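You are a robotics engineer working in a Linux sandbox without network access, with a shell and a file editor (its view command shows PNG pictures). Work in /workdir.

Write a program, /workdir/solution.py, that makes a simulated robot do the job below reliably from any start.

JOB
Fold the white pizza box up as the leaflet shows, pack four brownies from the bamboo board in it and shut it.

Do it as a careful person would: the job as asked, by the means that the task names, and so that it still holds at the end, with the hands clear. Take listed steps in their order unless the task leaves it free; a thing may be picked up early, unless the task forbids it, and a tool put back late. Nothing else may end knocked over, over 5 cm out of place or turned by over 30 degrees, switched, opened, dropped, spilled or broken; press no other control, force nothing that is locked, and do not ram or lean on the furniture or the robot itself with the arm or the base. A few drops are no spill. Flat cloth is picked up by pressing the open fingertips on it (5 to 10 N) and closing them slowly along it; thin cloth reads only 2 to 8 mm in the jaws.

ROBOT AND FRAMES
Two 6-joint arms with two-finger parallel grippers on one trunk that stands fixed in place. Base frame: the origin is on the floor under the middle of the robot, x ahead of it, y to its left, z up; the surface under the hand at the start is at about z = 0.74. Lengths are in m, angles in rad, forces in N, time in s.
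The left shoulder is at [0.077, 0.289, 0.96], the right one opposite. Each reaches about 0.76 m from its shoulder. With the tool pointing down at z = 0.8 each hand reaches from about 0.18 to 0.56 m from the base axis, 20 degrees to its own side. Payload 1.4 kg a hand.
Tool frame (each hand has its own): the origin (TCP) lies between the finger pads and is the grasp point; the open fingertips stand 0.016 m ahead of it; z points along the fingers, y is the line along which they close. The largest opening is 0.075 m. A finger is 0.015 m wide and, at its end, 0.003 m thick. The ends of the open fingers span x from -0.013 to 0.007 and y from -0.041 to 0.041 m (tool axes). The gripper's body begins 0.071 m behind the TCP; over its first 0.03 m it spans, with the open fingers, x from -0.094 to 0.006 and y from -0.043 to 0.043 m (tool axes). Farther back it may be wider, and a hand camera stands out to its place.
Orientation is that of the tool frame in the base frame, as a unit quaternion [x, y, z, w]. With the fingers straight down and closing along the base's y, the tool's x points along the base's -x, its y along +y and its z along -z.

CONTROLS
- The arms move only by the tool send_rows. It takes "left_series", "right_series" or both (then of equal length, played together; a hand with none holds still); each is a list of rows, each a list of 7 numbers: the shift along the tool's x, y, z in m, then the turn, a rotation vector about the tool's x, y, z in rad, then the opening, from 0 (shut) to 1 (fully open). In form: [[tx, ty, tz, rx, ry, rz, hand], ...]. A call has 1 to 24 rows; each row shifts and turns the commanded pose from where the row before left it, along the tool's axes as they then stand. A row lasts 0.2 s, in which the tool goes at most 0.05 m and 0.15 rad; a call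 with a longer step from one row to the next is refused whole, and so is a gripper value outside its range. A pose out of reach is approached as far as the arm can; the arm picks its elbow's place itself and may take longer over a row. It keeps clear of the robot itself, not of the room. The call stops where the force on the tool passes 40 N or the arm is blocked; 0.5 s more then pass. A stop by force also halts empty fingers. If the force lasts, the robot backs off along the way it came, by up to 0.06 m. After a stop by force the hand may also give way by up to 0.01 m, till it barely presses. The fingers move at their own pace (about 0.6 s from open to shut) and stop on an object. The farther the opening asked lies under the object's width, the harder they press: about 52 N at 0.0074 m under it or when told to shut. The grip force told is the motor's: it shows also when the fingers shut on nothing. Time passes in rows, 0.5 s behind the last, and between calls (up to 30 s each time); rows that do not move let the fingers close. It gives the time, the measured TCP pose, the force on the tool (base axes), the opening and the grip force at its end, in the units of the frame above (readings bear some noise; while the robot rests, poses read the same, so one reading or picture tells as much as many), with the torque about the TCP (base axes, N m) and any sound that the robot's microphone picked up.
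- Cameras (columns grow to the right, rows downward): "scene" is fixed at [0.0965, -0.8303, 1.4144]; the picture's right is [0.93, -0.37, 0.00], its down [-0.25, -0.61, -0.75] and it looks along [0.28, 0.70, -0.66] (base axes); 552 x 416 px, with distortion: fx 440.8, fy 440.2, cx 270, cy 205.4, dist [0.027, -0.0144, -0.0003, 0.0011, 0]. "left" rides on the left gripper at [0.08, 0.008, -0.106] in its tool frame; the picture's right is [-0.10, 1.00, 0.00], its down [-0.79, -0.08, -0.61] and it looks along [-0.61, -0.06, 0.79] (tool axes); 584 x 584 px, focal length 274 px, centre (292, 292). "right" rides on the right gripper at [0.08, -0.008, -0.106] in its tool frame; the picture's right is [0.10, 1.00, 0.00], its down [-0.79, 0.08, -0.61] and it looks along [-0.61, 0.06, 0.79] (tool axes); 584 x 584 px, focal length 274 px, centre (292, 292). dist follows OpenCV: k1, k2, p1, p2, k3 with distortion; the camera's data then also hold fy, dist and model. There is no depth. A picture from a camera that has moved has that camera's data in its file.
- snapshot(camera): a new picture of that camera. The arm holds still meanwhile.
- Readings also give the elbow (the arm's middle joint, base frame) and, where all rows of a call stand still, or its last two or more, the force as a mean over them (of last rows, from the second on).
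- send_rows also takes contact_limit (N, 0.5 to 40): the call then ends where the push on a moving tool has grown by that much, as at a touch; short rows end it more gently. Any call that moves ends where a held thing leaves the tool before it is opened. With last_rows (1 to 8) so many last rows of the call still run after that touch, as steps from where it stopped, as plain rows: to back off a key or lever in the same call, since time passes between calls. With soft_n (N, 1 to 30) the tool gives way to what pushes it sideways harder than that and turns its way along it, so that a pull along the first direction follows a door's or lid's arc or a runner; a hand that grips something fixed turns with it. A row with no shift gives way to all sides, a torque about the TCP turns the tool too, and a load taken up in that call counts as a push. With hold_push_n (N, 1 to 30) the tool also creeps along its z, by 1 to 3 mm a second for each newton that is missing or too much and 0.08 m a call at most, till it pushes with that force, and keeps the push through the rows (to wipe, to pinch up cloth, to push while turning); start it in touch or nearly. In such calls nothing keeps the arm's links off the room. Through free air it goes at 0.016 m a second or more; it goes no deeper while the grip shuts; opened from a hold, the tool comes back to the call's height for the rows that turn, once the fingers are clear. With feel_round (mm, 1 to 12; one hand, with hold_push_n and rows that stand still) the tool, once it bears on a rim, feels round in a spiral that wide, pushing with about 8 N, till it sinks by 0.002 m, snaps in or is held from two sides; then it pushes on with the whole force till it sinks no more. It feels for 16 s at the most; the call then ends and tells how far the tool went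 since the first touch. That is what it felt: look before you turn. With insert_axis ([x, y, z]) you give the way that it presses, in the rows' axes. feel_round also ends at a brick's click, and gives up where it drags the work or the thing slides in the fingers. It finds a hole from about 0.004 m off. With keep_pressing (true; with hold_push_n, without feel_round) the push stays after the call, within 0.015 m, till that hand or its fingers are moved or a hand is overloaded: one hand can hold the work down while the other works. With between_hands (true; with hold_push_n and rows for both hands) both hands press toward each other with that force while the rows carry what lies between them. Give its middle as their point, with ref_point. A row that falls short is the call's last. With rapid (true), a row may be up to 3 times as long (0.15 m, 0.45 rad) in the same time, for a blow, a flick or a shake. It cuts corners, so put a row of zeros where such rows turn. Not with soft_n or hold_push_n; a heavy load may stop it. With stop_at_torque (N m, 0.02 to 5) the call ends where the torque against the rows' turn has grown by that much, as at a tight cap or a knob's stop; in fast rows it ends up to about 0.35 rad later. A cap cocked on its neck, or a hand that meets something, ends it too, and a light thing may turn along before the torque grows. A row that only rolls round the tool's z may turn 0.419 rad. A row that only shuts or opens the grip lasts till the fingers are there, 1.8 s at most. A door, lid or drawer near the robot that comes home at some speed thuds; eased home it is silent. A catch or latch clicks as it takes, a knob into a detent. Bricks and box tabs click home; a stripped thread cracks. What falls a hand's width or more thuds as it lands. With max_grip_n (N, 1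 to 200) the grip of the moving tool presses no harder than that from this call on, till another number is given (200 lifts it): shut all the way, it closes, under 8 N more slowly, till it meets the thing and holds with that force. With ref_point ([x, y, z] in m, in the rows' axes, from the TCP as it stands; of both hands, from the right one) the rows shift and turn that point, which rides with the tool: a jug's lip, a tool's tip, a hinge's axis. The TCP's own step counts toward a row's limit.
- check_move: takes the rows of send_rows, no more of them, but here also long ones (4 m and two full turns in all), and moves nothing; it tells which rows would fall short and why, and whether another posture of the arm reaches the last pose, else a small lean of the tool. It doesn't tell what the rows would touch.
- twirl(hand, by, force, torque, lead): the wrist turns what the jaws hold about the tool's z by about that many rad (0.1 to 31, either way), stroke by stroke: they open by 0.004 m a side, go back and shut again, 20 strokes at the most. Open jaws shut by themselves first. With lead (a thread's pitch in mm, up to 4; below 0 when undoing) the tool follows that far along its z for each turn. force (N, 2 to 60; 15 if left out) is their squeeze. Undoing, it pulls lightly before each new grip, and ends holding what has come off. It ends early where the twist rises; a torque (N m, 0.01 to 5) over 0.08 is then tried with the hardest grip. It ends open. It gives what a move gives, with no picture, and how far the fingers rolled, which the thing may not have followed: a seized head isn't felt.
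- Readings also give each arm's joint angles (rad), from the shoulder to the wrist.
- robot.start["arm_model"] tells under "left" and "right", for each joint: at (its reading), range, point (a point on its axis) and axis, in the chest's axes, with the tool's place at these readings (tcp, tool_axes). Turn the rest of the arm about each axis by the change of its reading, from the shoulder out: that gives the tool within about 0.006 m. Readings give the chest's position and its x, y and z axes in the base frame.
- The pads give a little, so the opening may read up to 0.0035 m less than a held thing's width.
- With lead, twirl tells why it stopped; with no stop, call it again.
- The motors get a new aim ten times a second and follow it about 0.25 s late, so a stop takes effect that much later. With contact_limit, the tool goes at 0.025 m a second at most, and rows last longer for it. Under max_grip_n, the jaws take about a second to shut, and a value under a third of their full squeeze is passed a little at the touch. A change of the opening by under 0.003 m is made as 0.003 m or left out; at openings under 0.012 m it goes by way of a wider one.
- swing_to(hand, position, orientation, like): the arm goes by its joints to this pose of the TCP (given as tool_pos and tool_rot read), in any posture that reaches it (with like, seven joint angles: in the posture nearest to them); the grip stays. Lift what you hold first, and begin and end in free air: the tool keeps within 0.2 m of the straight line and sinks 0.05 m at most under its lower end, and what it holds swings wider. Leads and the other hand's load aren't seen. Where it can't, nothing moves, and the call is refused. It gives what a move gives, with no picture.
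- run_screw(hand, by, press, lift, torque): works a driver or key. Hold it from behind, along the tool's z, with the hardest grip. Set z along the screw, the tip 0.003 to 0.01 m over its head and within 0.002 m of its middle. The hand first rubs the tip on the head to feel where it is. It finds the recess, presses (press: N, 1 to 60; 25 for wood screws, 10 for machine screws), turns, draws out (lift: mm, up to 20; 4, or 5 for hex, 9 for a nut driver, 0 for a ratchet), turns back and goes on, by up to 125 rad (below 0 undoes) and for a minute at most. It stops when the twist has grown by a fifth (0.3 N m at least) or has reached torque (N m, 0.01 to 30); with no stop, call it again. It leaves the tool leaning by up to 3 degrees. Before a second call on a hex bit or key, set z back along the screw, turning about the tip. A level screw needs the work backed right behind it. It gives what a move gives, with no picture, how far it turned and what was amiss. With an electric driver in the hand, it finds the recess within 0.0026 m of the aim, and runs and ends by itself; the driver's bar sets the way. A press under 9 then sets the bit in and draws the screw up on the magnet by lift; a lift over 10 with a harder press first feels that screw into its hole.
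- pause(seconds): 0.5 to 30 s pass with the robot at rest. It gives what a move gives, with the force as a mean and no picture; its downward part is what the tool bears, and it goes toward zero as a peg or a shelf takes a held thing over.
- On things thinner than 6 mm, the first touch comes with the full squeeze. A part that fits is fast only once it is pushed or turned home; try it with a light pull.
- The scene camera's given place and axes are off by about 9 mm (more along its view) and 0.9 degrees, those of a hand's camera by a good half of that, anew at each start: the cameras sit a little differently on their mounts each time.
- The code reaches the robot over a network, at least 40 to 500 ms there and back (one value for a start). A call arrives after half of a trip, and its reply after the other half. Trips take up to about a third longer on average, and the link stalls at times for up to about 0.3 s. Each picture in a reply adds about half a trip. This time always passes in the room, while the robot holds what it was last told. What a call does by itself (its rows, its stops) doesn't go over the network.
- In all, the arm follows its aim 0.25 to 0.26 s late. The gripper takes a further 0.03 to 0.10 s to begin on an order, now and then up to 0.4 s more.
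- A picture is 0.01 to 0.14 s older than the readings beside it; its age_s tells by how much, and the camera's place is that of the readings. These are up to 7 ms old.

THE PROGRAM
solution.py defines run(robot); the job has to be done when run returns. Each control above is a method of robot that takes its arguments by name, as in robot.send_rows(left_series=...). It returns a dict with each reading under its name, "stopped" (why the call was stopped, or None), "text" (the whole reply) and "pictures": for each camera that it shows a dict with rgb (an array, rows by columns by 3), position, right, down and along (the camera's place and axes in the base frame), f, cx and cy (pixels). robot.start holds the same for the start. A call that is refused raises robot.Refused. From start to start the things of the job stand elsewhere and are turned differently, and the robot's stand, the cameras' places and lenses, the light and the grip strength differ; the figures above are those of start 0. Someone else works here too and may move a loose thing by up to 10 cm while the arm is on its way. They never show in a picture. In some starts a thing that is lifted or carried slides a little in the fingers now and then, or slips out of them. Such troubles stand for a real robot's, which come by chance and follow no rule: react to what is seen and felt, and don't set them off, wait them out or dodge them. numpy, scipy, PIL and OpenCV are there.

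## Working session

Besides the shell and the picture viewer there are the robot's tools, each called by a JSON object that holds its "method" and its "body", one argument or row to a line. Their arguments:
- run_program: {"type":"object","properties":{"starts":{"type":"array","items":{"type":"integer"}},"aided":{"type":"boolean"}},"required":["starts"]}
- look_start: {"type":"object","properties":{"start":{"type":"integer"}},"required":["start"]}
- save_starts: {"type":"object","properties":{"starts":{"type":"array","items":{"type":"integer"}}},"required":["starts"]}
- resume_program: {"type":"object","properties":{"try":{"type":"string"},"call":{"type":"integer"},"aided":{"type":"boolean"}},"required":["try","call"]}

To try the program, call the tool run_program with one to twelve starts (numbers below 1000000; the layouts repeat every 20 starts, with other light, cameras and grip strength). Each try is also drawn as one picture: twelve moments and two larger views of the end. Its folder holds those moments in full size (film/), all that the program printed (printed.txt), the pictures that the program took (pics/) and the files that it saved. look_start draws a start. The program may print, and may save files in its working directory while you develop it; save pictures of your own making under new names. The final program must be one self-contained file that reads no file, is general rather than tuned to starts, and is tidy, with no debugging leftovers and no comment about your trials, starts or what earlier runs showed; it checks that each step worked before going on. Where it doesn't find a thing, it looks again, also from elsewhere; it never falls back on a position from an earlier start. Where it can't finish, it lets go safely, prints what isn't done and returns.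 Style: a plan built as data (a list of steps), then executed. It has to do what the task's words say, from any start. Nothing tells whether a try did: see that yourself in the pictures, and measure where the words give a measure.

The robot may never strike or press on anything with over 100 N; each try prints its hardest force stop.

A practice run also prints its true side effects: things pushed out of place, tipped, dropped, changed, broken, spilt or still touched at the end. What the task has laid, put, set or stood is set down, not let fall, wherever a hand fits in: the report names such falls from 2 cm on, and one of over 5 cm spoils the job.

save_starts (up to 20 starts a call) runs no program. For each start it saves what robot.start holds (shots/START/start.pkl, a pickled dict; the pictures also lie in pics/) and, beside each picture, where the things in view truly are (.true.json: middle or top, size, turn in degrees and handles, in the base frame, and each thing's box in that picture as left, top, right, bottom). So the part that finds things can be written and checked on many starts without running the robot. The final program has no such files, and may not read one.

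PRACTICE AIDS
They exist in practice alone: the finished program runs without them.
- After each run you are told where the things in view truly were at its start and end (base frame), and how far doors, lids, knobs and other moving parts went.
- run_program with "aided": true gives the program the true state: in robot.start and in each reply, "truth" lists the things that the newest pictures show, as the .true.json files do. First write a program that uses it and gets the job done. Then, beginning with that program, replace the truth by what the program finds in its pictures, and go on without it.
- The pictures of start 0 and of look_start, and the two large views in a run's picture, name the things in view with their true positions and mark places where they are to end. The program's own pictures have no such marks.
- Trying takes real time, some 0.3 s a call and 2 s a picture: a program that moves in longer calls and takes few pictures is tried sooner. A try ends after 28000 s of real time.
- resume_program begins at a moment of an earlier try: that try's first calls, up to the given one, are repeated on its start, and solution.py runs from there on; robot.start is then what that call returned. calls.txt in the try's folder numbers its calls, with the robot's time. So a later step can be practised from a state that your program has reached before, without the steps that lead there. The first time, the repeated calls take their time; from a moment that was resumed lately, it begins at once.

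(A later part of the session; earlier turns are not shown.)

{"method": "resume_program", "body": {
  "try": "033_start0",
  "call": 430,
  "aided": true
}}

```text
start 0: the program ran to its end; ended at 663 s after 28 calls; force stops 0; side effects: bake box is still touched; bake box front is still touched; bake box inner is still touched; bake box left back ear is still touched; picture: runs/034_start0/film.png
truly, at the start (base frame, m): white pizza box middle [0.397, -0.187, 0.741], turned 178.0 degrees; brownie middle [0.341, 0.063, 0.762], turned -86.0 degrees; white pizza box inside top [0.397, -0.188, 0.743], turned 178.0 degrees; brownie middle [0.426, 0.071, 0.762], turned -81.0 degrees; brownie middle [0.417, 0.157, 0.762], turned -88.0 degrees; brownie middle [0.333, 0.148, 0.762], turned -79.0 degrees; bamboo board middle [0.38, 0.11, 0.746], turned -83.0 degrees; white pizza box right side middle [0.286, -0.182, 0.741], turned to 0.0 degrees (shut 90.0, open 0.0); white pizza box front wall middle [0.402, -0.071, 0.741], turned to -0.0 degrees (shut 90.0, open 0.0); white pizza box right front ear middle [0.291, -0.065, 0.741], turned to -0.0 degrees (shut 90.0, open 0.0); white pizza box back wall middle [0.392, -0.302, 0.741], turned to -0.0 degrees (shut 90.0, open 0.0); white pizza box wall top middle [0.403, -0.044, 0.741], turned to -0.0 degrees (shut 90.0, open 0.0); white pizza box right back ear middle [0.282, -0.297, 0.741], turned to 0.0 degrees (shut 90.0, open 0.0); white pizza box left side middle [0.507, -0.191, 0.741], turned to 0.0 degrees (shut 90.0, open 0.0); white pizza box inner wall middle [0.404, -0.017, 0.741], turned to 0.0 degrees (shut 90.0, open 0.0); white pizza box left front ear middle [0.512, -0.074, 0.741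], turned to -0.0 degrees (shut 90.0, open 0.0)
truly, at the end (base frame, m): white pizza box middle [0.382, -0.22, 0.741], turned 178.0 degrees; brownie middle [0.341, 0.063, 0.762], turned -86.0 degrees; white pizza box inside top [0.382, -0.222, 0.743], turned 178.0 degrees; brownie middle [0.426, 0.071, 0.762], turned -81.0 degrees; brownie middle [0.417, 0.157, 0.762], turned -88.0 degrees; brownie middle [0.333, 0.148, 0.762], turned -79.0 degrees; white pizza box inner wall middle [0.384, -0.158, 0.798], turned to 91.4 degrees (shut 90.0, open 0.0); white pizza box wall top middle [0.385, -0.135, 0.793], turned to -14.7 degrees (shut 90.0, open 0.0); white pizza box front wall middle [0.385, -0.132, 0.765], turned to 97.4 degrees (shut 90.0, open 0.0); white pizza box back wall middle [0.379, -0.336, 0.742], turned to 0.0 degrees (shut 90.0, open 0.0); white pizza box right front ear middle [0.302, -0.149, 0.774], turned to 131.1 degrees (shut 90.0, open 0.0); white pizza box right back ear middle [0.301, -0.306, 0.777], turned to 89.7 degrees (shut 90.0, open 0.0); white pizza box left back ear middle [0.458, -0.313, 0.777], turned to 85.6 degrees (shut 90.0, open 0.0); white pizza box left front ear middle [0.467, -0.154, 0.774], turned to 131.2 degrees (shut 90.0, open 0.0); white pizza box right side middle [0.282, -0.217, 0.761], turned to 55.1 degrees (shut 90.0, open 0.0); white pizza box left side middle [0.483, -0.224, 0.761], turned to 54.3 degrees (shut 90.0, open 0.0)
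truly, parts that move: white pizza box right side turns from 90 (shut) to 0 (open) degrees: 0 at the start, 0 to 55.2 on the way, 55.1 at the end; white pizza box front wall turns from 90 (shut) to 0 (open) degrees: -0 at the start, -0 to 102.1 on the way, 97.4 at the end; white pizza box right front ear turns from 90 (shut) to 0 (open) degrees: -0 at the start, -0 to 133.1 on the way, 131.1 at the end; white pizza box back wall turns from 90 (shut) to 0 (open) degrees: -0 at the start, -0.1 to -0 on the way, 0 at the end; white pizza box wall top turns from 90 (shut) to 0 (open) degrees: -0 at the start, -14.7 to 38.5 on the way, -14.7 at the end; white pizza box right back ear turns from 90 (shut) to 0 (open) degrees: 0 at the start, 0 to 89.7 on the way, 89.7 at the end; white pizza box left side turns from 90 (shut) to 0 (open) degrees: 0 at the start, 0 to 54.3 on the way, 54.3 at the end; white pizza box inner wall turns from 90 (shut) to 0 (open) degrees: 0 at the start, 0 to 91.4 on the way, 91.4 at the end
```

```bash
cd /workdir; ./lg
```

```text
== pin Rb 25 @4
[12] land R(-7,-53,-1) e(-3,0,11) F(-2,1,28) w45 g0 | N=52 Nf=83 Fb=87 Nb=90 F=54 Ff=90 fr=39 rim=32 in=46 box=(382,-220,1)-2t0
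== test @12
[16] under L(-14,123,21) e(1,0,1) F(-4,3,1) w60 g0 | 
[17] lift L(-14,103,36) e(-1,9,-7) F(5,0,-1) w60 g1 | Nf=94 Fb=86 Ff=94 fr=68
[18] lift L(-15,97,37) e(-1,13,-10) F(-2,6,-2) w60 g2 | Nf=103 Ff=102 fr=77 rim=31 in=45
[19] lift L(-15,91,38) e(-1,13,-9) F(-4,8,-1) w60 g2 | Nf=112 Ff=111 fr=87 rim=28 in=42
[20] lift L(-15,87,38) e(-1,14,-7) F(-0,5,2) w60 g2 | Nf=119 Ff=119 fr=93 rim=26 in=40
[21] lift L(-15,81,37) e(-1,13,-4) F(-3,7,0) w61 g6 | Nf=127 Ff=127 fr=102 rim=19 in=39
[23] press L(-15,83,36) e(-1,5,3) F(-2,5,4) w60 g3 | N=53 Nf=129 Ff=129 rim=22 in=40
[24] press L(-16,84,36) e(-2,6,7) F(-1,8,12) w57 g14 | N=54 Nf=131 Ff=131 fr=99 rim=20 in=53
[25] press L(-16,79,36) e(-2,2,11) F(-1,8,14) w55 g30 | N=55 Nf=133 Ff=133 fr=101 rim=-2 in=75
[26] press L(-16,78,37) e(-2,1,15) F(3,4,20) w53 g29 | Nf=131 Ff=131 fr=97 rim=-14 in=91
[28] end rim=-15
```

```bash
cd /workdir; ls; ls runs | tail -5; wc -l w/*.py; cat b; cat lg; cat tools/d
```

```text
__pycache__
b
build.sh
dev
f.pkl
f105.pkl
f2.pkl
f65.pkl
f75.pkl
f85.pkl
f95.pkl
lg
pics
runs
shots
solution.py
start0
tmp
tools
w
030_start0
031_start0
032_start0
033_start0
034_start0
   25 w/base.py
  123 w/ctl.py
   43 w/kin.py
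    3 w/model.py
   39 w/s1.py
   50 w/s2.py
   27 w/s3.py
   15 w/s9.py
  145 w/vis.py
  470 total
#!/bin/bash
# ./b "STEPS expr"
cd /workdir; cat w/base.py w/model.py w/kin.py w/vis.py w/ctl.py w/s*.py > solution.py; [ -n "$1" ] && echo "STEPS=[$1]" >> solution.py; python3 -m py_compile solution.py
#!/bin/bash
cd /workdir; R=$(ls -d runs/* | tail -1); cat $R/log.txt; tail -5 $R/printed.txt
#!/bin/bash
# tools/d "ang dict" : dry-run of the STEPS in solution.py
cd /workdir; python3 - <<P
exec(open('tools/dry.py').read())
exec(open('solution.py').read().strip().split('\n')[-1])
g=rig(${2:-HOME},ang=$1)
dry(g,*STEPS)
P
```

```bash
cd /workdir; cat w/base.py w/model.py w/kin.py w/ctl.py
```

```text
import numpy as np, pickle, cv2, re
from scipy.spatial.transform import Rotation as Rot
from PIL import Image
np.set_printoptions(precision=3, suppress=True, linewidth=200)
A=np.array
def rx(d): return cv2.Rodrigues(A([np.radians(d),0,0.]))[0]
def ry(d): return cv2.Rodrigues(A([0.,np.radians(d),0]))[0]
def rz(d): return cv2.Rodrigues(A([0.,0,np.radians(d)]))[0]
def sin(d): return np.sin(np.radians(d))
def cos(d): return np.cos(np.radians(d))
DOWN=np.diag([-1.,1,-1])
def T(Rm,p):
    M=np.eye(4); M[:3,:3]=Rm; M[:3,3]=p; return M
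def unit(v):
    v=A(v,float); return v/np.linalg.norm(v)
def att(face,az=0,tilt=0):
    """Fingers down, the hand's back toward `face`, then the tips swung toward `az` by `tilt`."""
    return rz(az)@ry(-tilt)@rz(face-az)@DOWN
LOG=[]
def say(*a):
    LOG.append(' '.join(str(x) for x in a)); open('log.txt','w').write('\n'.join(LOG)+'\n')
def fmt(v,d=0): return '('+','.join(f'{k:.{d}f}' for k in v)+')'
class Stop(Exception): pass
TIP=A([3.,0,16])
def pad(side,w,z=16): return A([3.,side*w/2,z])
MODEL={'left': {'at': [0.55397, 0.2988, 0.0, 1.5879, 1.25245, 1.56696, 0.55135], 'range': [[-2.58309, 3.01942], [-1.53589, 2.05949], [0.0, 0.0], [0.03491, 3.05433], [-1.53589, 1.53589], [0.03491, 3.10669], [-2.05949, 2.05949]], 'point': [[0.06, 0.3, -0.0409], [0.077, 0.2895, 0.0], [0.077, 0.2895, 0.0], [0.1431, 0.2486, 0.2523], [0.357, 0.1163, 0.2332], [0.3907, 0.0954, 0.1593], [0.3571, 0.116, 0.1239]], 'axis': [[0.0, 0.0, -1.0], [0.5261, 0.8504, 0.0], [0.0, 0.0, 0.0], [0.5261, 0.8504, 0.0], [0.5261, 0.8504, 0.0], [0.8504, -0.5261, 0.0024], [-0.0001, 0.0045, 1.0]], 'slides': [False, False, False, False, False, False, False], 'tcp': [0.3132, 0.1156, -0.0071], 'tool_axes': [[-1.0, 0.0026, -0.0001], [0.0026, 1.0, -0.0045], [0.0001, -0.0045, -1.0]]}, 'right': {'at': [0.35465, 0.34278, 0.0, 1.53013, 1.26746, 1.56818, 0.35273], 'range': [[-2.58309, 3.01942], [-1.53589, 2.05949], [0.0, 0.0], [0.03491, 3.05433], [-1.53589, 1.53589], [0.03491, 3.10669], [-2.05949, 2.05949]], 'point': [[0.06, -0.3, -0.0409], [0.0787, -0.293, 0.0], [0.0787, -0.293, 0.0], [0.162, -0.2622, 0.2486], [0.3981, -0.1748, 0.233], [0.4352, -0.1611, 0.159], [0.3981, -0.1747, 0.1237]], 'axis': [[0.0, 0.0, 1.0], [-0.3473, 0.9378, 0.0], [0.0, 0.0, 0.0], [-0.3473, 0.9378, 0.0], [-0.3473, 0.9378, 0.0], [-0.9378, -0.3473, -0.0011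], [0.0001, 0.0029, -1.0]], 'slides': [False, False, False, False, False, False, False], 'tcp': [0.3542, -0.1744, -0.0073], 'tool_axes': [[-1.0, -0.002, -0.0001], [-0.002, 1.0, 0.0029], [0.0001, 0.0029, -1.0]]}}
CHEST=[-0.0, -0.0, 0.9599]
MOUNT={'left': [[-0.09820581628298664, -0.7862181855529459, -0.6100955518228479, 0.07368459708483853], [0.9951641747195928, -0.07880001006283076, -0.0586414850491455, 0.0072179282589480455], [-0.001970533649459201, -0.612904171237177, 0.7901547910866612, -0.10475995889353493], [0.0, 0.0, 0.0, 1.0]], 'right': [[0.09781008982551014, -0.7864665377463462, -0.609838971642187, 0.07648008401053971], [0.9952046147059256, 0.07789861217276235, 0.05915725728587574, -0.0020168722458481295], [0.0009804062195983975, -0.612700735454783, 0.7903143979308562, -0.10450345236800865], [0.0, 0.0, 0.0, 1.0]]}
class Arm:
    """Analytic kinematics from the arm model."""
    def __init__(s,model,chest):
        k=[0,1,3,4,5,6]
        s.at=A(model['at'])[k]; s.rng=A(model['range'])[k]; s.pt=A(model['point'])[k]+A(chest); s.ax=A([unit(a) for a in A(model['axis'])[k]])
        s.T0=T(A(model['tool_axes']).T,A(model['tcp'])+A(chest))
        u,_,vt=np.linalg.svd(s.T0[:3,:3]); s.T0[:3,:3]=u@vt
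    def fk(s,q,jac=False):
        M=np.eye(4); pts=[]; axs=[]
        for i in range(6):
            pts.append(M[:3,:3]@s.pt[i]+M[:3,3]); axs.append(M[:3,:3]@s.ax[i])
            Rm=cv2.Rodrigues(s.ax[i]*(q[i]-s.at[i]))[0]
            M=M@T(Rm,s.pt[i]-Rm@s.pt[i])
        M=M@s.T0
        if jac:
            axs=A(axs); pts=A(pts)
            return M,np.vstack([np.cross(axs,M[:3,3]-pts).T,axs.T]),pts
        return M
    def ik(s,P,q=None):
        q=s.at.copy() if q is None else A(q,float)
        for it in range(60):
            M,J,_=s.fk(q,True)
            e=np.r_[P[:3,3]-M[:3,3],cv2.Rodrigues(P[:3,:3]@M[:3,:3].T)[0].ravel()*0.2]
            if np.linalg.norm(e)<1e-5: break
            J[3:]*=0.2
            dq=np.linalg.solve(J.T@J+1e-5*np.eye(6),J.T@e)
            q=q+dq*min(1,0.3/np.abs(dq).max())
        margin=np.minimum(q-s.rng[:,0],s.rng[:,1]-q)
        return q,(margin.min() if np.linalg.norm(e)<1e-3 else -9)
def hand_balls(w):
    """Spheres (x, y, z, radius) round the gripper and its camera, in the tool frame."""
    b=[(-0.044,0,-0.105,0.06),(-0.044,0,-0.166,0.045),(0.087,0,-0.116,0.032),(0.03,0,-0.13,0.03)]
    for s in (-1,1):
        b+=[(x,s*(w/2+y),z,r) for x,y,z,r in ((0.001,0.001,0.011,0.005),(-0.004,0.004,-0.008,0.010),(-0.012,0.008,-0.033,0.018),(-0.02,0.01,-0.06,0.026))]
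    return A(b)
def arm_balls(arm,q,w):
    M,_,p=arm.fk(q,True); b=hand_balls(w); out=[np.c_[b[:,:3]@M[:3,:3].T+M[:3,3],b[:,3]]]
    for a,c,r,n in ((p[1],p[2],0.05,5),(p[2],p[3],0.045,7),(p[3],p[4],0.045,3)):
        out.append(np.c_[np.linspace(a,c,n),np.full(n,r)])
    return np.vstack(out)
def gap(a,b):
    D=np.linalg.norm(a[:,None,:3]-b[None,:,:3],axis=2)-a[:,None,3]-b[None,:,3]
    return D.min(),np.unravel_index(D.argmin(),D.shape)
KEY={'far':'left side','near':'right side','far front ear':'left front ear','near front ear':'right front ear','far back ear':'left back ear','near back ear':'right back ear','front':'front wall','rim':'wall top','inner':'inner wall','back':'back wall','lid':'lid','far wing':'left lid wing','near wing':'right lid wing','flap':'lid flap'}
SHORT=dict(zip(KEY,'F N Ff Nf Fb Nb fr rim in bk lid Fw Nw flap'.split()))
KP=A([250,250,150,20,14,12.])
class Hand:
    hold=(DOWN,None)
    def __init__(s,g,name,M):
        s.g=g; s.name=name; s.arm=Arm(MODEL[name],CHEST); s.M=M; s.d=np.zeros(3); s.Re=np.eye(3)
        s.cmd=s.pose(); s.opening=s.width if s.width>1 else 0; s.pt=TIP
    def read(s,k): return s.g.last[s.name+'_'+k]
    def pose(s): return T(Rot.from_quat(s.read('tool_rot')).as_matrix(),s.read('tool_pos'))
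    @property
    def width(s): return s.read('width')*1000
    @property
    def q(s): return A(s.read('joint angles'))[[0,1,3,4,5,6]]
    def force(s): return s.g.B[:3,:3].T@A(s.g.last.get(s.name+'_mean force',s.read('ft_force')))
    def torque(s): return s.g.B[:3,:3].T@A(s.read('torque'))
    def true(s):
        P=s.pose(); return np.linalg.inv(s.g.B)@T(s.Re@P[:3,:3],P[:3,3]+s.d)
    def where(s,pt=TIP): return xf(s.true(),A(pt)/1000)*1000
    def at(s,Rm,p,pt=TIP,push=None):
        X=s.g.B@T(Rm,(A(p)-Rm@pt)/1000); P=T(s.Re.T@X[:3,:3],X[:3,3]-s.d); s.pt=pt
        if push is None: return P
        q,_=s.arm.ik(P,s.q); _,J,_=s.arm.fk(q,True); F=s.g.B[:3,:3]@A(push,float)
        d=J@(J.T@np.r_[F,np.cross(P[:3,:3]@pt/1000,F)]/KP)
        return T(cv2.Rodrigues(d[3:])[0]@P[:3,:3],P[:3,3]+d[:3])
    def rows(s,poses,opening=None,step=30,turn=7.5,start=None):
        """(pose, opening) for each row on the way through the poses."""
        out=[]; cur=s.cmd if start is None else start; ops=np.broadcast_to(s.opening if opening is None else opening,len(poses))
        for P,o in zip(poses,ops):
            d=P[:3,3]-cur[:3,3]; rv=Rot.from_matrix(cur[:3,:3].T@P[:3,:3]).as_rotvec()
            n=max(1,int(np.ceil(max(np.linalg.norm(d)*1000/step,np.degrees(np.linalg.norm(rv))/turn)-1e-6)))
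            out+=[(T(cur[:3,:3]@Rot.from_rotvec(rv*i/n).as_matrix(),cur[:3,3]+d*i/n),float(o)) for i in range(1,n+1)]; cur=P
        return out
    def series(s,rows):
        out=[]
        for P,o in rows:
            D=np.linalg.inv(s.cmd)@P; out.append([*map(float,D[:3,3]),*map(float,Rot.from_matrix(D[:3,:3]).as_rotvec()),float(np.clip(o/75,0,1))]); s.cmd=P; s.opening=o
        return out
    def go(s,poses,opening=None,step=30,turn=7.5,tag=None,**kw):
        if isinstance(poses,np.ndarray): poses=[poses]
        s.g.send({s:s.rows(poses,opening,step,turn)},tag,**kw)
    def grip(s,opening,force=200,tag=None,n=1): s.go([s.cmd]*n,opening,tag=tag,max_grip_n=force)
    def shift(s,d,**kw):
        P=s.cmd.copy(); P[:3,3]+=s.g.B[:3,:3]@A(d)/1000; s.go(P,**kw)
    def back(s,mm,**kw): s.go(s.cmd@T(np.eye(3),[0,0,-mm/1000]),**kw)
    def path(s,P,start):
        """Poses along the straight line in joint space to P."""
        q0=s.arm.ik(start,s.q)[0]; q1,m=s.arm.ik(P)
        if m<0: say('unreachable',s.name,fmt(P[:3,3],3),fmt(np.degrees(q1)),m); raise Stop()
        out=[]; prev=start
        for t in np.linspace(0,1,101)[1:-1]:
            X=s.arm.fk(q0+t*(q1-q0))
            if np.linalg.norm(X[:3,3]-prev[:3,3])>0.035 or np.linalg.norm(cv2.Rodrigues(prev[:3,:3].T@X[:3,:3])[0])>0.11: out.append(X); prev=X
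        return out+[P]
    def travel(s,*Ps,opening=None,**kw):
        rows=[]; cur=s.cmd
        for P in Ps: rows+=s.rows(s.path(P,cur),opening,49,8.5,cur); cur=P
        s.g.send({s:rows},**kw)
    def sync(s):
        P=s.pose(); s.g.note(s.g.r.swing_to(hand=s.name,position=P[:3,3].tolist(),orientation=Rot.from_matrix(P[:3,:3]).as_quat().tolist())); s.cmd=P
    def look(s,name=None):
        g=s.g; p=g.snap(s.name,name); X=s.true()
        r=fit(p,X@s.M,g.ang,sig=(0.004,0.03),reach=(20,14,9,6,4,3,3),pivot=X[:3,3])
        if r is None: say('  look failed'); return
        Xw=g.B@r['C']@np.linalg.inv(s.M); P=s.pose()
        if r['n']>0.6*r['of']: s.d=Xw[:3,3]-P[:3,3]; s.Re=Xw[:3,:3]@P[:3,:3].T
        if g.verbose or r['n']<0.6*r['of']: say('  look',s.name,r['n'],r['of'],fmt(r['x'][:3]*1000,1),fmt(np.degrees(r['x'][3:]),1),'sd',fmt(np.sqrt(np.diag(r['cov'])[:3])*1000,1))
    def show(s,tag=''):
        g=s.g; e=g.B[:3,:3].T@(s.pose()[:3,3]-s.cmd[:3,3])*1000
        say(f"[{g.n}] {tag} {s.name[0].upper()}{fmt(s.where(s.pt))} e{fmt(e)} F{fmt(s.force())} w{s.width:.0f} g{s.read('grip_force'):.0f} |",g.news())
class Rig:
    verbose=False
    def __init__(g,robot):
        g.r=robot; g.n=0; g.ang={}; g.shown={}; g.truth={}; g.brownies=[]; fresh=robot.start['time']<0.1
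        g.note(robot.start if fresh else robot.pause(seconds=0.5)); g.snap('scene')
        g.L,g.R=[Hand(g,h,A(MOUNT[h])) for h in ('left','right')]
        for h in (g.L,g.R):
            if fresh: h.M=calibrate_mount(robot.start['pictures'][h.name],h.pose(),h.width/1000)[0]
            else: h.sync()
    def note(g,r,moved=True):
        if moved: g.last=r
        g.n+=1; th=r.get('truth') or []; g.truth={t['name'].replace('white pizza box ',''):t for t in th}
        g.ang.update({k:g.truth[v]['now'] for k,v in KEY.items() if v in g.truth})
        g.brownies=[t for t in th if t['name']=='brownie'] or g.brownies
    def box(g):
        th=g.truth; src=[];dst=[]
        for n,k,q in [('white pizza box','centre',(0,0)),('left side','pivot',(86.5,0)),('right side','pivot',(-86.5,0)),('back wall','pivot',(0,-91.5)),('front wall','pivot',(0,91.5))]:
            if n in th: src.append(A(q)/1000); dst.append(A(th[n][k]).ravel()[:2])
        if len(src)<3: return
        src=A(src)@[1,1j]; dst=A(dst)@[1,1j]; z=((dst-dst.mean())*np.conj(src-src.mean())).sum(); z/=abs(z); o=dst.mean()-z*src.mean()
        g.B=T(rz(np.degrees(np.angle(z))),[o.real,o.imag,0.74])
    def news(g):
        b=g.truth.get('white pizza box'); now={SHORT[k]:f'{v:.0f}'.replace('-0','0') for k,v in g.ang.items()}
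        if b: now['box']=f"{fmt(A(b['centre'])*1000-[0,0,740])}{(b['yaw']+360)%360-180:.0f}t{b['tilt']}"
        out=' '.join(f'{k}={v}' for k,v in now.items() if v!=g.shown.get(k,'0')); g.shown.update(now); return out
    def snap(g,c,name=None):
        r=g.r.snapshot(camera=c); g.note(r,False); g.box(); p=r['pictures'][c]
        if name: pickle.dump(dict(pic=p,last={k:v for k,v in g.last.items() if k!='pictures'},truth=r.get('truth'),B=g.B,ang=dict(g.ang)),open(name+'.pkl','wb'))
        return p
    def send(g,rows,tag=None,**kw):
        n=max(map(len,rows.values())); rows={h:r+r[-1:]*(n-len(r)) for h,r in rows.items()}
        while n:
            g.note(g.r.send_rows(**{h.name+'_series':h.series(r[:24]) for h,r in rows.items()},**kw)); text=g.last['text']; done=min(n,24)
            x=[l for l in text.split('\n') if not l.startswith(('left_','right_','chest','time','left joints','right joints','stops so'))]
            if x: say('   !',' / '.join(x)[:200])
            if g.last['stopped'] and 'left the tool' in text:
                done=int(re.search(r'row (\d+)',text)[1])-1
                for h in rows: h.cmd=h.pose()
                lead={h:h.rows([r[done][0]],r[done][1],12,4) for h,r in rows.items()}; k=max(map(len,lead.values()))
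                rows={h:lead[h]+lead[h][-1:]*(k-len(lead[h]))+r[done+1:] for h,r in rows.items()}; n+=k-done-1; continue
            if g.last['stopped'] or 'out of reach' in text:
                for h in rows: h.show(tag); h.cmd=h.pose()
                raise Stop()
            rows={h:r[done:] for h,r in rows.items()}; n-=done
        if tag is not None:
            for h in rows: h.show(tag)
def run(robot):
    g=Rig(robot)
    try:
        for step in STEPS:
            say('==',step[0].__name__,*step[1:],f'@{g.n}'); step[0](g,*step[1:])
    except Stop: say('STOPPED')
    g.snap('scene','end'); say(f'[{g.n}] end',g.news())
```

```bash
cd /workdir; cat w/s1.py w/s2.py w/s3.py w/s9.py; cat tools/dry.py
```

```text
PARK={'left':T(att(-10),[0.30,0.17,0.95]),'right':T(att(10),[0.30,-0.36,0.97])}
def park(g,*names):
    for n in names: h=g.L if n=='L' else g.R; h.travel(PARK[h.name])
FLAPS={'far':(0,86.5,48.5,-10,90,('far',)),'near':(180,86.5,48.5,10,90,('near',)),'hook':(90,143,49.8,15,0,('rim','inner')),'flap':(-90,313.4,39.9,0,0,('flap',))}
def flap_pose(h,name):
    out,c,L,lat,face,_=FLAPS[name]
    def at(t,w,d,dz=0,F=0):
        Rt=att(face,out,t); side=-np.sign(Rt[:,1]@rz(out)[:,0])
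        return h.at(Rt,rz(out)@[c-d,lat,2.8+dz],pad(side,w),[0,0,-F] if F else None)
    return at
def raise_side(g,wall,tries=7):
    h=g.R; out,c,L,lat,face,hinges=FLAPS[wall]; at=flap_pose(h,wall)
    h.travel(at(0,65,12,75),opening=65,max_grip_n=200)
    for k in range(tries):
        a=sum(g.ang[k] for k in hinges); flat=a<3; d=12 if a<25 else 7; w0=min(75,d+L*cos(a)+(4.5 if flat else 8)); t=-3.3 if flat else -1
        h.go(at(t,w0,d,12+L*sin(a)*(k>0)),w0,max_grip_n=200); h.look(); g.snap('scene')
        h.go(at(t,w0,d,4)); h.go(at(t,w0,d,0),step=3)
        h.go(at(t,w0,d,0,10),step=4); dz=0
        s=np.linalg.norm(at(t,w0,d,0,20)[:3,3]-at(t,w0,d,0,10)[:3,3])
        dz=np.clip((h.force()[2]-13)*0.3,-2,3)
        for i in range(6):
            h.go(at(t,w0,d,dz,19),step=4)
            if not flat or 0.5+h.torque()@rz(out)[:,1]/(w0/1000*h.force()[2])>0.55: break
            t+=0.7
        h.grip(0,11,tag=f'squeeze dz{dz:.1f} t{t:.1f}')
        if a>34:
            h.go([at(t,w,d,dz,15) for w in np.linspace(h.width,12,5)],max_grip_n=14,tag='close')
            h.go([at(4,8,d-3,dz,8),at(8,3,3,0)],max_grip_n=25,tag='roll')
            if h.width<8:
                h.go(at(19,3,4,4),tag='over'); h.go(at(0,3,3,5)); h.go(at(0,55,6,6),55,max_grip_n=200,tag='let go'); break
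        else:
            s=L*sin(a); wf=lambda t: d*cos(t)+np.sqrt(L*L-(s+d*sin(t))**2)
            ts=np.linspace(t,36,19)[1:]
            h.go([at(x,wf(x),d,dz,19) for x in ts[:6]],max_grip_n=11,tag='roll')
            h.go([at(x,wf(x),d,dz,19) for x in ts[6:]],max_grip_n=9,tag='roll')
        w=h.width; t=36 if a<=34 else 8
        h.go([at(t,w,d,1),at(t,w+8,d,6)],[w,w+8],max_grip_n=200); h.go(at(0,65,d,45),65,tag='up')
    h.go(at(0,55,6,75))
STEPS=[(raise_side,'near'),(raise_side,'far'),(park,'R')]
HOME=(0.38,-0.21,0)
def hand(g,n): return g.L if n=='L' else g.R
def land(h,Rm,p,F,w=75,high=70):
    """Sets the open fingertips down on the card and presses."""
    p=A(p,float); up=A([0,0,1.]); h.travel(h.at(Rm,p-high*Rm[:,2]),opening=w,max_grip_n=200); h.go(h.at(Rm,p-25*Rm[:,2])); h.look()
    h.go(h.at(Rm,p+4*up)); h.go(h.at(Rm,p),step=3); h.go(h.at(Rm,p,push=-8*up),step=4)
    p=p+up*np.clip((h.force()[2]-10)*0.3,-2,3); h.go(h.at(Rm,p,push=-F*up),step=4,tag='land'); h.hold=(Rm,p)
def lift(h,mm=70):
    Rm,p=h.hold; X=h.true(); now=h.where(); h.go([h.at(X[:3,:3],now),h.at(X[:3,:3],now-6*Rm[:,2])],step=4); h.back(mm)
def slide(g,to=HOME):
    h=g.R; g.snap('scene'); land(h,att(0),[0,-20,2.8],10); Rm,p=h.hold; X0=h.true(); off=np.zeros(3)
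    g.B=T(rz(to[2]),[to[0],to[1],0.74]); want=xf(X0,TIP/1000)*1000; turn=0
    for k in range(3):
        h.go(h.at(rz(turn)@Rm,p+off,push=[0,0,-10]),step=8,turn=2,tag='slide')
        e=(want-h.where())*[1,1,0]; D=X0[:3,:3]@h.true()[:3,:3].T; a=np.degrees(np.arctan2(D[1,0],D[0,0]))
        if np.linalg.norm(e)<3 and abs(a)<1: break
        off+=e; turn+=a
    lift(h); g.snap('scene'); h.show('slid')
PIN={'R':('R',att(0),(5,-25),75),'L near':('L',att(-65,-65,24),(-48,25),60),'L far':('L',att(-55,-55,28),(35,45),70)}
def pin(g,name,F=20):
    n,Rm,p,w=PIN[name]; g.snap('scene'); land(hand(g,n),Rm,[*p,2.8],F,w,70)
def unpin(g,n): lift(hand(g,n),60); park(g,n)
def on_panel(g,name,uv,out=0,**ang):
    """Point of the blank (flat coordinates), `out` mm off the panel's outer face, with some hinges set otherwise."""
    return xf(panel_frames({**g.ang,**{k.replace('_',' '):v for k,v in ang.items()}})[name],A([*uv,-out])/1000)*1000
def against(h,Rm,p,n,up=18,w=0,side=0,gap=0):
    """Pose in which the finger, `up` mm above its end, touches point p while pushing along n."""
    hx,hy=3.5+0.39*up,2.5+0.33*up; k=Rm.T@n; k=k[:2]/np.linalg.norm(k[:2])
    if side: hy/=2
    c=A([7-hx,side*(w/2+hy),16-up]); return h.at(Rm,p,c+np.r_[k*(hx*abs(k[0])+hy*abs(k[1])+gap),0])
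def normal(g,name,**ang): return panel_frames({**g.ang,**ang})[name][:3,2]
EAR={'far front ear':('R',att(90,70,10)),'far back ear':('R',att(-90,-60,4)),'near back ear':('R',att(-90,0,2)),'near front ear':('L',att(-88,-85,18))}
def fold_ear(g,name):
    n,Rm=EAR[name]; h=hand(g,n); su=1 if 'far' in name else -1; sv=1 if 'front' in name else -1; wall=name.split()[0]
    outer=np.sign(Rm[0,1])*su
    def at(side,w,e,a,gap=0,up=22,dz=0,s=37):
        k={name:e,wall:a}; p=on_panel(g,name,(su*133,sv*(88.2+s)),**k)+[0,0,dz]
        return against(h,Rm,p,normal(g,name,**k)*[1,1,0],up,w,side,gap),w
    def jaws(u0,u1,v,z=26): return h.at(Rm,[su*(u0+u1)/2,sv*v,z]),u1-u0
    def path(*P,**kw): h.go([p[0] for p in P],[p[1] for p in P],**{'step':9,**kw})
    a=g.ang[wall]; e0=g.ang[name]; w=40
    h.travel(at(outer,w,e0,a,8,28,50)[0],opening=w,max_grip_n=10); h.look(); path(at(outer,w,e0,a,8,28),step=15)
    path(*[at(outer,w,e,np.interp(e,[0,20],[a,70]),0,np.interp(e,[0,45],[28,20])) for e in (0,10,20,30,45,60,75,90,105,120)],tag='in')
    path(at(outer,w,95,65,0,20),at(outer,w,70,60,4,20),at(outer,w,70,60,4,20,40),tag='off')
    a=g.ang[wall]; e0=max(g.ang[name],55)
    path(at(-outer,30,e0,a,10,25,40),at(-outer,30,e0,a,10,25),step=15)
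    path(*[at(-outer,w,e,65,0,25) for w,e in ((50,75),(62,90),(66,105))],jaws(56,120,64),jaws(66,112,55),tag='in')
    path(jaws(78,110,52),jaws(88,108,50),jaws(92,106,50),tag=None); h.grip(8,14,tag='pinch')
    path(jaws(70,112,55),jaws(56,120,64),at(-outer,64,100,60,0,25),at(-outer,55,85,60,5,25),at(-outer,55,85,60,5,25,50),tag='off',step=15); g.snap('scene'); say(g.news())
def via(g,n,face,p,az=0,tilt=0): h=hand(g,n); h.travel(h.at(att(face,az,tilt),p))
def press_in(h,at,t,w,d,F=19):
    h.go(at(t,w,d,4)); h.go(at(t,w,d,0),step=3); h.go(at(t,w,d,0,10),step=4)
    dz=np.clip((h.force()[2]-13)*0.3,-2,3); h.go(at(t,w,d,dz,F),step=4); return dz
def curl(g):
    h=g.R; at=flap_pose(h,'hook'); d=46; g.snap('scene')
    h.travel(at(-1,75,d,85),opening=75,max_grip_n=200); h.go(at(-1,75,d,60)); h.look(); dz=press_in(h,at,-1,75,d)
    for P in (((4,68),(10,63),(17,59),(25,55)),((33,52),(40,48),(42,40)),((42,32),(42,24),(42,18)),((42,13),(42,9),(42,9))):
        h.go([at(t,w,d,dz,19) for t,w in P],[w for t,w in P],turn=3,max_grip_n=30,tag='curl')
    P=((42,25),(40,45),(25,60),(10,70),(0,75)); h.go([at(t,w,d,dz,12) for t,w in P],[w for t,w in P],turn=4,max_grip_n=200,tag='open')
    h.go(at(0,75,d,4),step=4); h.go(at(0,75,d,80),tag='up'); g.snap('scene')
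def front_up(g,top=90,u=-15):
    h=g.L; Rm=att(0,-90,30); side=np.sign(Rm[1,1]); g.snap('scene'); upw=-Rm[:,2]
    def at(p,dv=0,dz=0,push=None): return h.at(Rm,p+[0,dv,dz],pad(side,75),push)
    def load(f,radial,r=50): return rx(f)@[0,-radial,7*min(f,0.38*f+8)/r]
    def lip(f): return on_panel(g,'inner',(u,146.5),front=f)-2.5*upw
    def under(f,b=13): return on_panel(g,'front',(u,139.7),front=f)-b*upw if f<60 else on_panel(g,'front',(u,139.7-b),front=f)
    h.travel(at(lip(0),10,70),opening=75,max_grip_n=200); h.go(at(lip(0),10,25)); h.look(); h.go(at(lip(0),8,3)); h.go([at(lip(0),8,-1.5),at(lip(0),-1,-1.5),at(lip(0),-1,-1,load(0,4))],step=3,tag='touch')
    h.go([at(lip(f),push=load(f,4)) for f in range(4,21,4)],step=5,tag='lift')
    h.go([at(lip(f),push=load(f,4)) for f in range(25,51,5)],step=5,tag='lift')
    if g.ang['front']<30: raise Stop()
    h.go([at(lip(f),d) for f,d in ((40,4),(30,10),(20,15))],tag='off')
    f0=g.ang['front']; b=min(13,under(f0,0)[2]-3)
    h.go([at(under(f0,b),15),at(under(f0,b),0)],step=8,tag='under')
    h.go([at(under(f,b),push=load(f,1.5)) for f in np.linspace(f0,55,7)],step=5,tag='lift')
    for f in (65,75,85,95,105): h.go(at(under(f,b),push=load(f,1.5,40)),step=5,tag='lift')
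    g.snap('scene','f')
    h.go([at(under(f,b)) for f in (90,75,60,50)]+[at(under(50,b),15),at(under(50,b),15,50)],tag='off')
PIN['Rb']=('R',att(0,90,0),(-5,-50),45)
def test(g,u=-15):
    h=g.L; Rm=att(0,-90,30); side=np.sign(Rm[1,1]); g.snap('scene'); upw=-Rm[:,2]; w=60
    def at(p,dv=0,dz=0,push=None): return h.at(Rm,p+[0,dv,dz],pad(side,w),push)
    def load(f,radial,r=50): return rx(f)@[0,-radial,7*min(f,0.38*f+8)/r]
    def under(f,b=13): return on_panel(g,'front',(u,139.7),front=f)-b*upw if f<60 else on_panel(g,'front',(u,139.7-b),front=f)
    f0=g.ang['front']
    h.travel(at(under(f0),15,70),opening=w,max_grip_n=200); h.look()
    h.go([at(under(f0),15),at(under(f0),0)],step=8,tag='under')
    h.go([at(under(f),push=load(f,1.5)) for f in np.linspace(f0,65,5)],step=5,tag='lift')
    for f in (75,85,95,105): h.go(at(under(f),push=load(f,1.5,40)),step=5,tag='lift')
    g.snap('scene','f')
    for t,ww,z in ((25,60,30),(20,55,26),(18,45,22),(18,35,20)):
        h.go([h.at(att(0,-90,t),[u,93,z],pad(side,ww),[0,-6,-3])]*2,ww,turn=3,tag='press',max_grip_n=30)
    g.snap('scene','f2')
"""Dry run: kinematic stand-in for the robot; prints joint margin, hand-hand gap, platform gap per call."""
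import glob
for f in ['w/base.py','w/model.py','w/kin.py','w/vis.py','w/ctl.py']+sorted(glob.glob('w/s*.py')): exec(open(f).read())
ARM={h:Arm(MODEL[h],CHEST) for h in ('left','right')}
def say(*a):
    if VERB or a[0] in('unreachable',): print(*a)
VERB=False
def plat(b):
    d=np.c_[np.maximum(b[:,0]-0.18,0),np.maximum(b[:,2]-0.89,0)]; return (np.linalg.norm(d,axis=1)-b[:,3])[b[:,0]>0.1].min()
class Fake:
    def __init__(s,P):
        s.P={k:v.copy() for k,v in P.items()}; s.w={'left':75,'right':75}; s.q={h:ARM[h].ik(P[h])[0] for h in P}; s.start=s.out(); s.reset()
    def reset(s): s.worst={}
    def out(s):
        o={'time':5,'text':'','stopped':None}
        for h,P in s.P.items():
            o.update({h+'_tool_pos':P[:3,3].copy(),h+'_tool_rot':Rot.from_matrix(P[:3,:3]).as_quat(),h+'_width':s.w[h]/1000,h+'_joint angles':np.insert(s.q[h],2,0),h+'_ft_force':[0,0,13.],h+'_torque':[0,0,0.],h+'_grip_force':0})
        return o
    def pause(s,**k): return s.out()
    def swing_to(s,**k): return s.out()
    def snapshot(s,camera): return dict(s.out(),pictures={camera:None})
    def low(s,k,v,info):
        if v<s.worst.get(k,(9e9,))[0]: s.worst[k]=(round(float(v)),info)
    def send_rows(s,left_series=None,right_series=None,**kw):
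        ser={h:r for h,r in (('left',left_series),('right',right_series)) if r}
        for i in range(len(next(iter(ser.values())))):
            for h,r in ser.items():
                s.P[h]=s.P[h]@T(Rot.from_rotvec(r[i][3:6]).as_matrix(),r[i][:3]); s.w[h]=r[i][6]*75
                q,m=ARM[h].ik(s.P[h],s.q[h])
                if m>-8: s.q[h]=q
                s.low(h[0]+'q',np.degrees(m),(s.g.n,'j',int(np.minimum(q-ARM[h].rng[:,0],ARM[h].rng[:,1]-q).argmin())))
                s.low(h[0]+'plat',plat(arm_balls(ARM[h],s.q[h],s.w[h]/1000))*1000,s.g.n)
            d,ij=gap(*[arm_balls(ARM[h],s.q[h],s.w[h]/1000) for h in ('left','right')]); s.low('gap',d*1000,(s.g.n,*map(int,ij)))
        return s.out()
Hand.look=lambda s,*a,**k:None
Hand.show=lambda s,tag='':None
def rig(B=(0.385,-0.195,0),ang={},P=None):
    f=Fake(P or PARK); g=Rig(f); f.g=g; g.B=T(rz(B[2]),[B[0],B[1],0.74]); g.ang={k:0 for k in KEY}; g.ang.update(ang); return g
def dry(g,*steps):
    for st in steps:
        g.r.reset()
        try: st[0](g,*st[1:])
        except Stop: print('STOP')
        print(st[0].__name__,*st[1:],g.r.worst)
```

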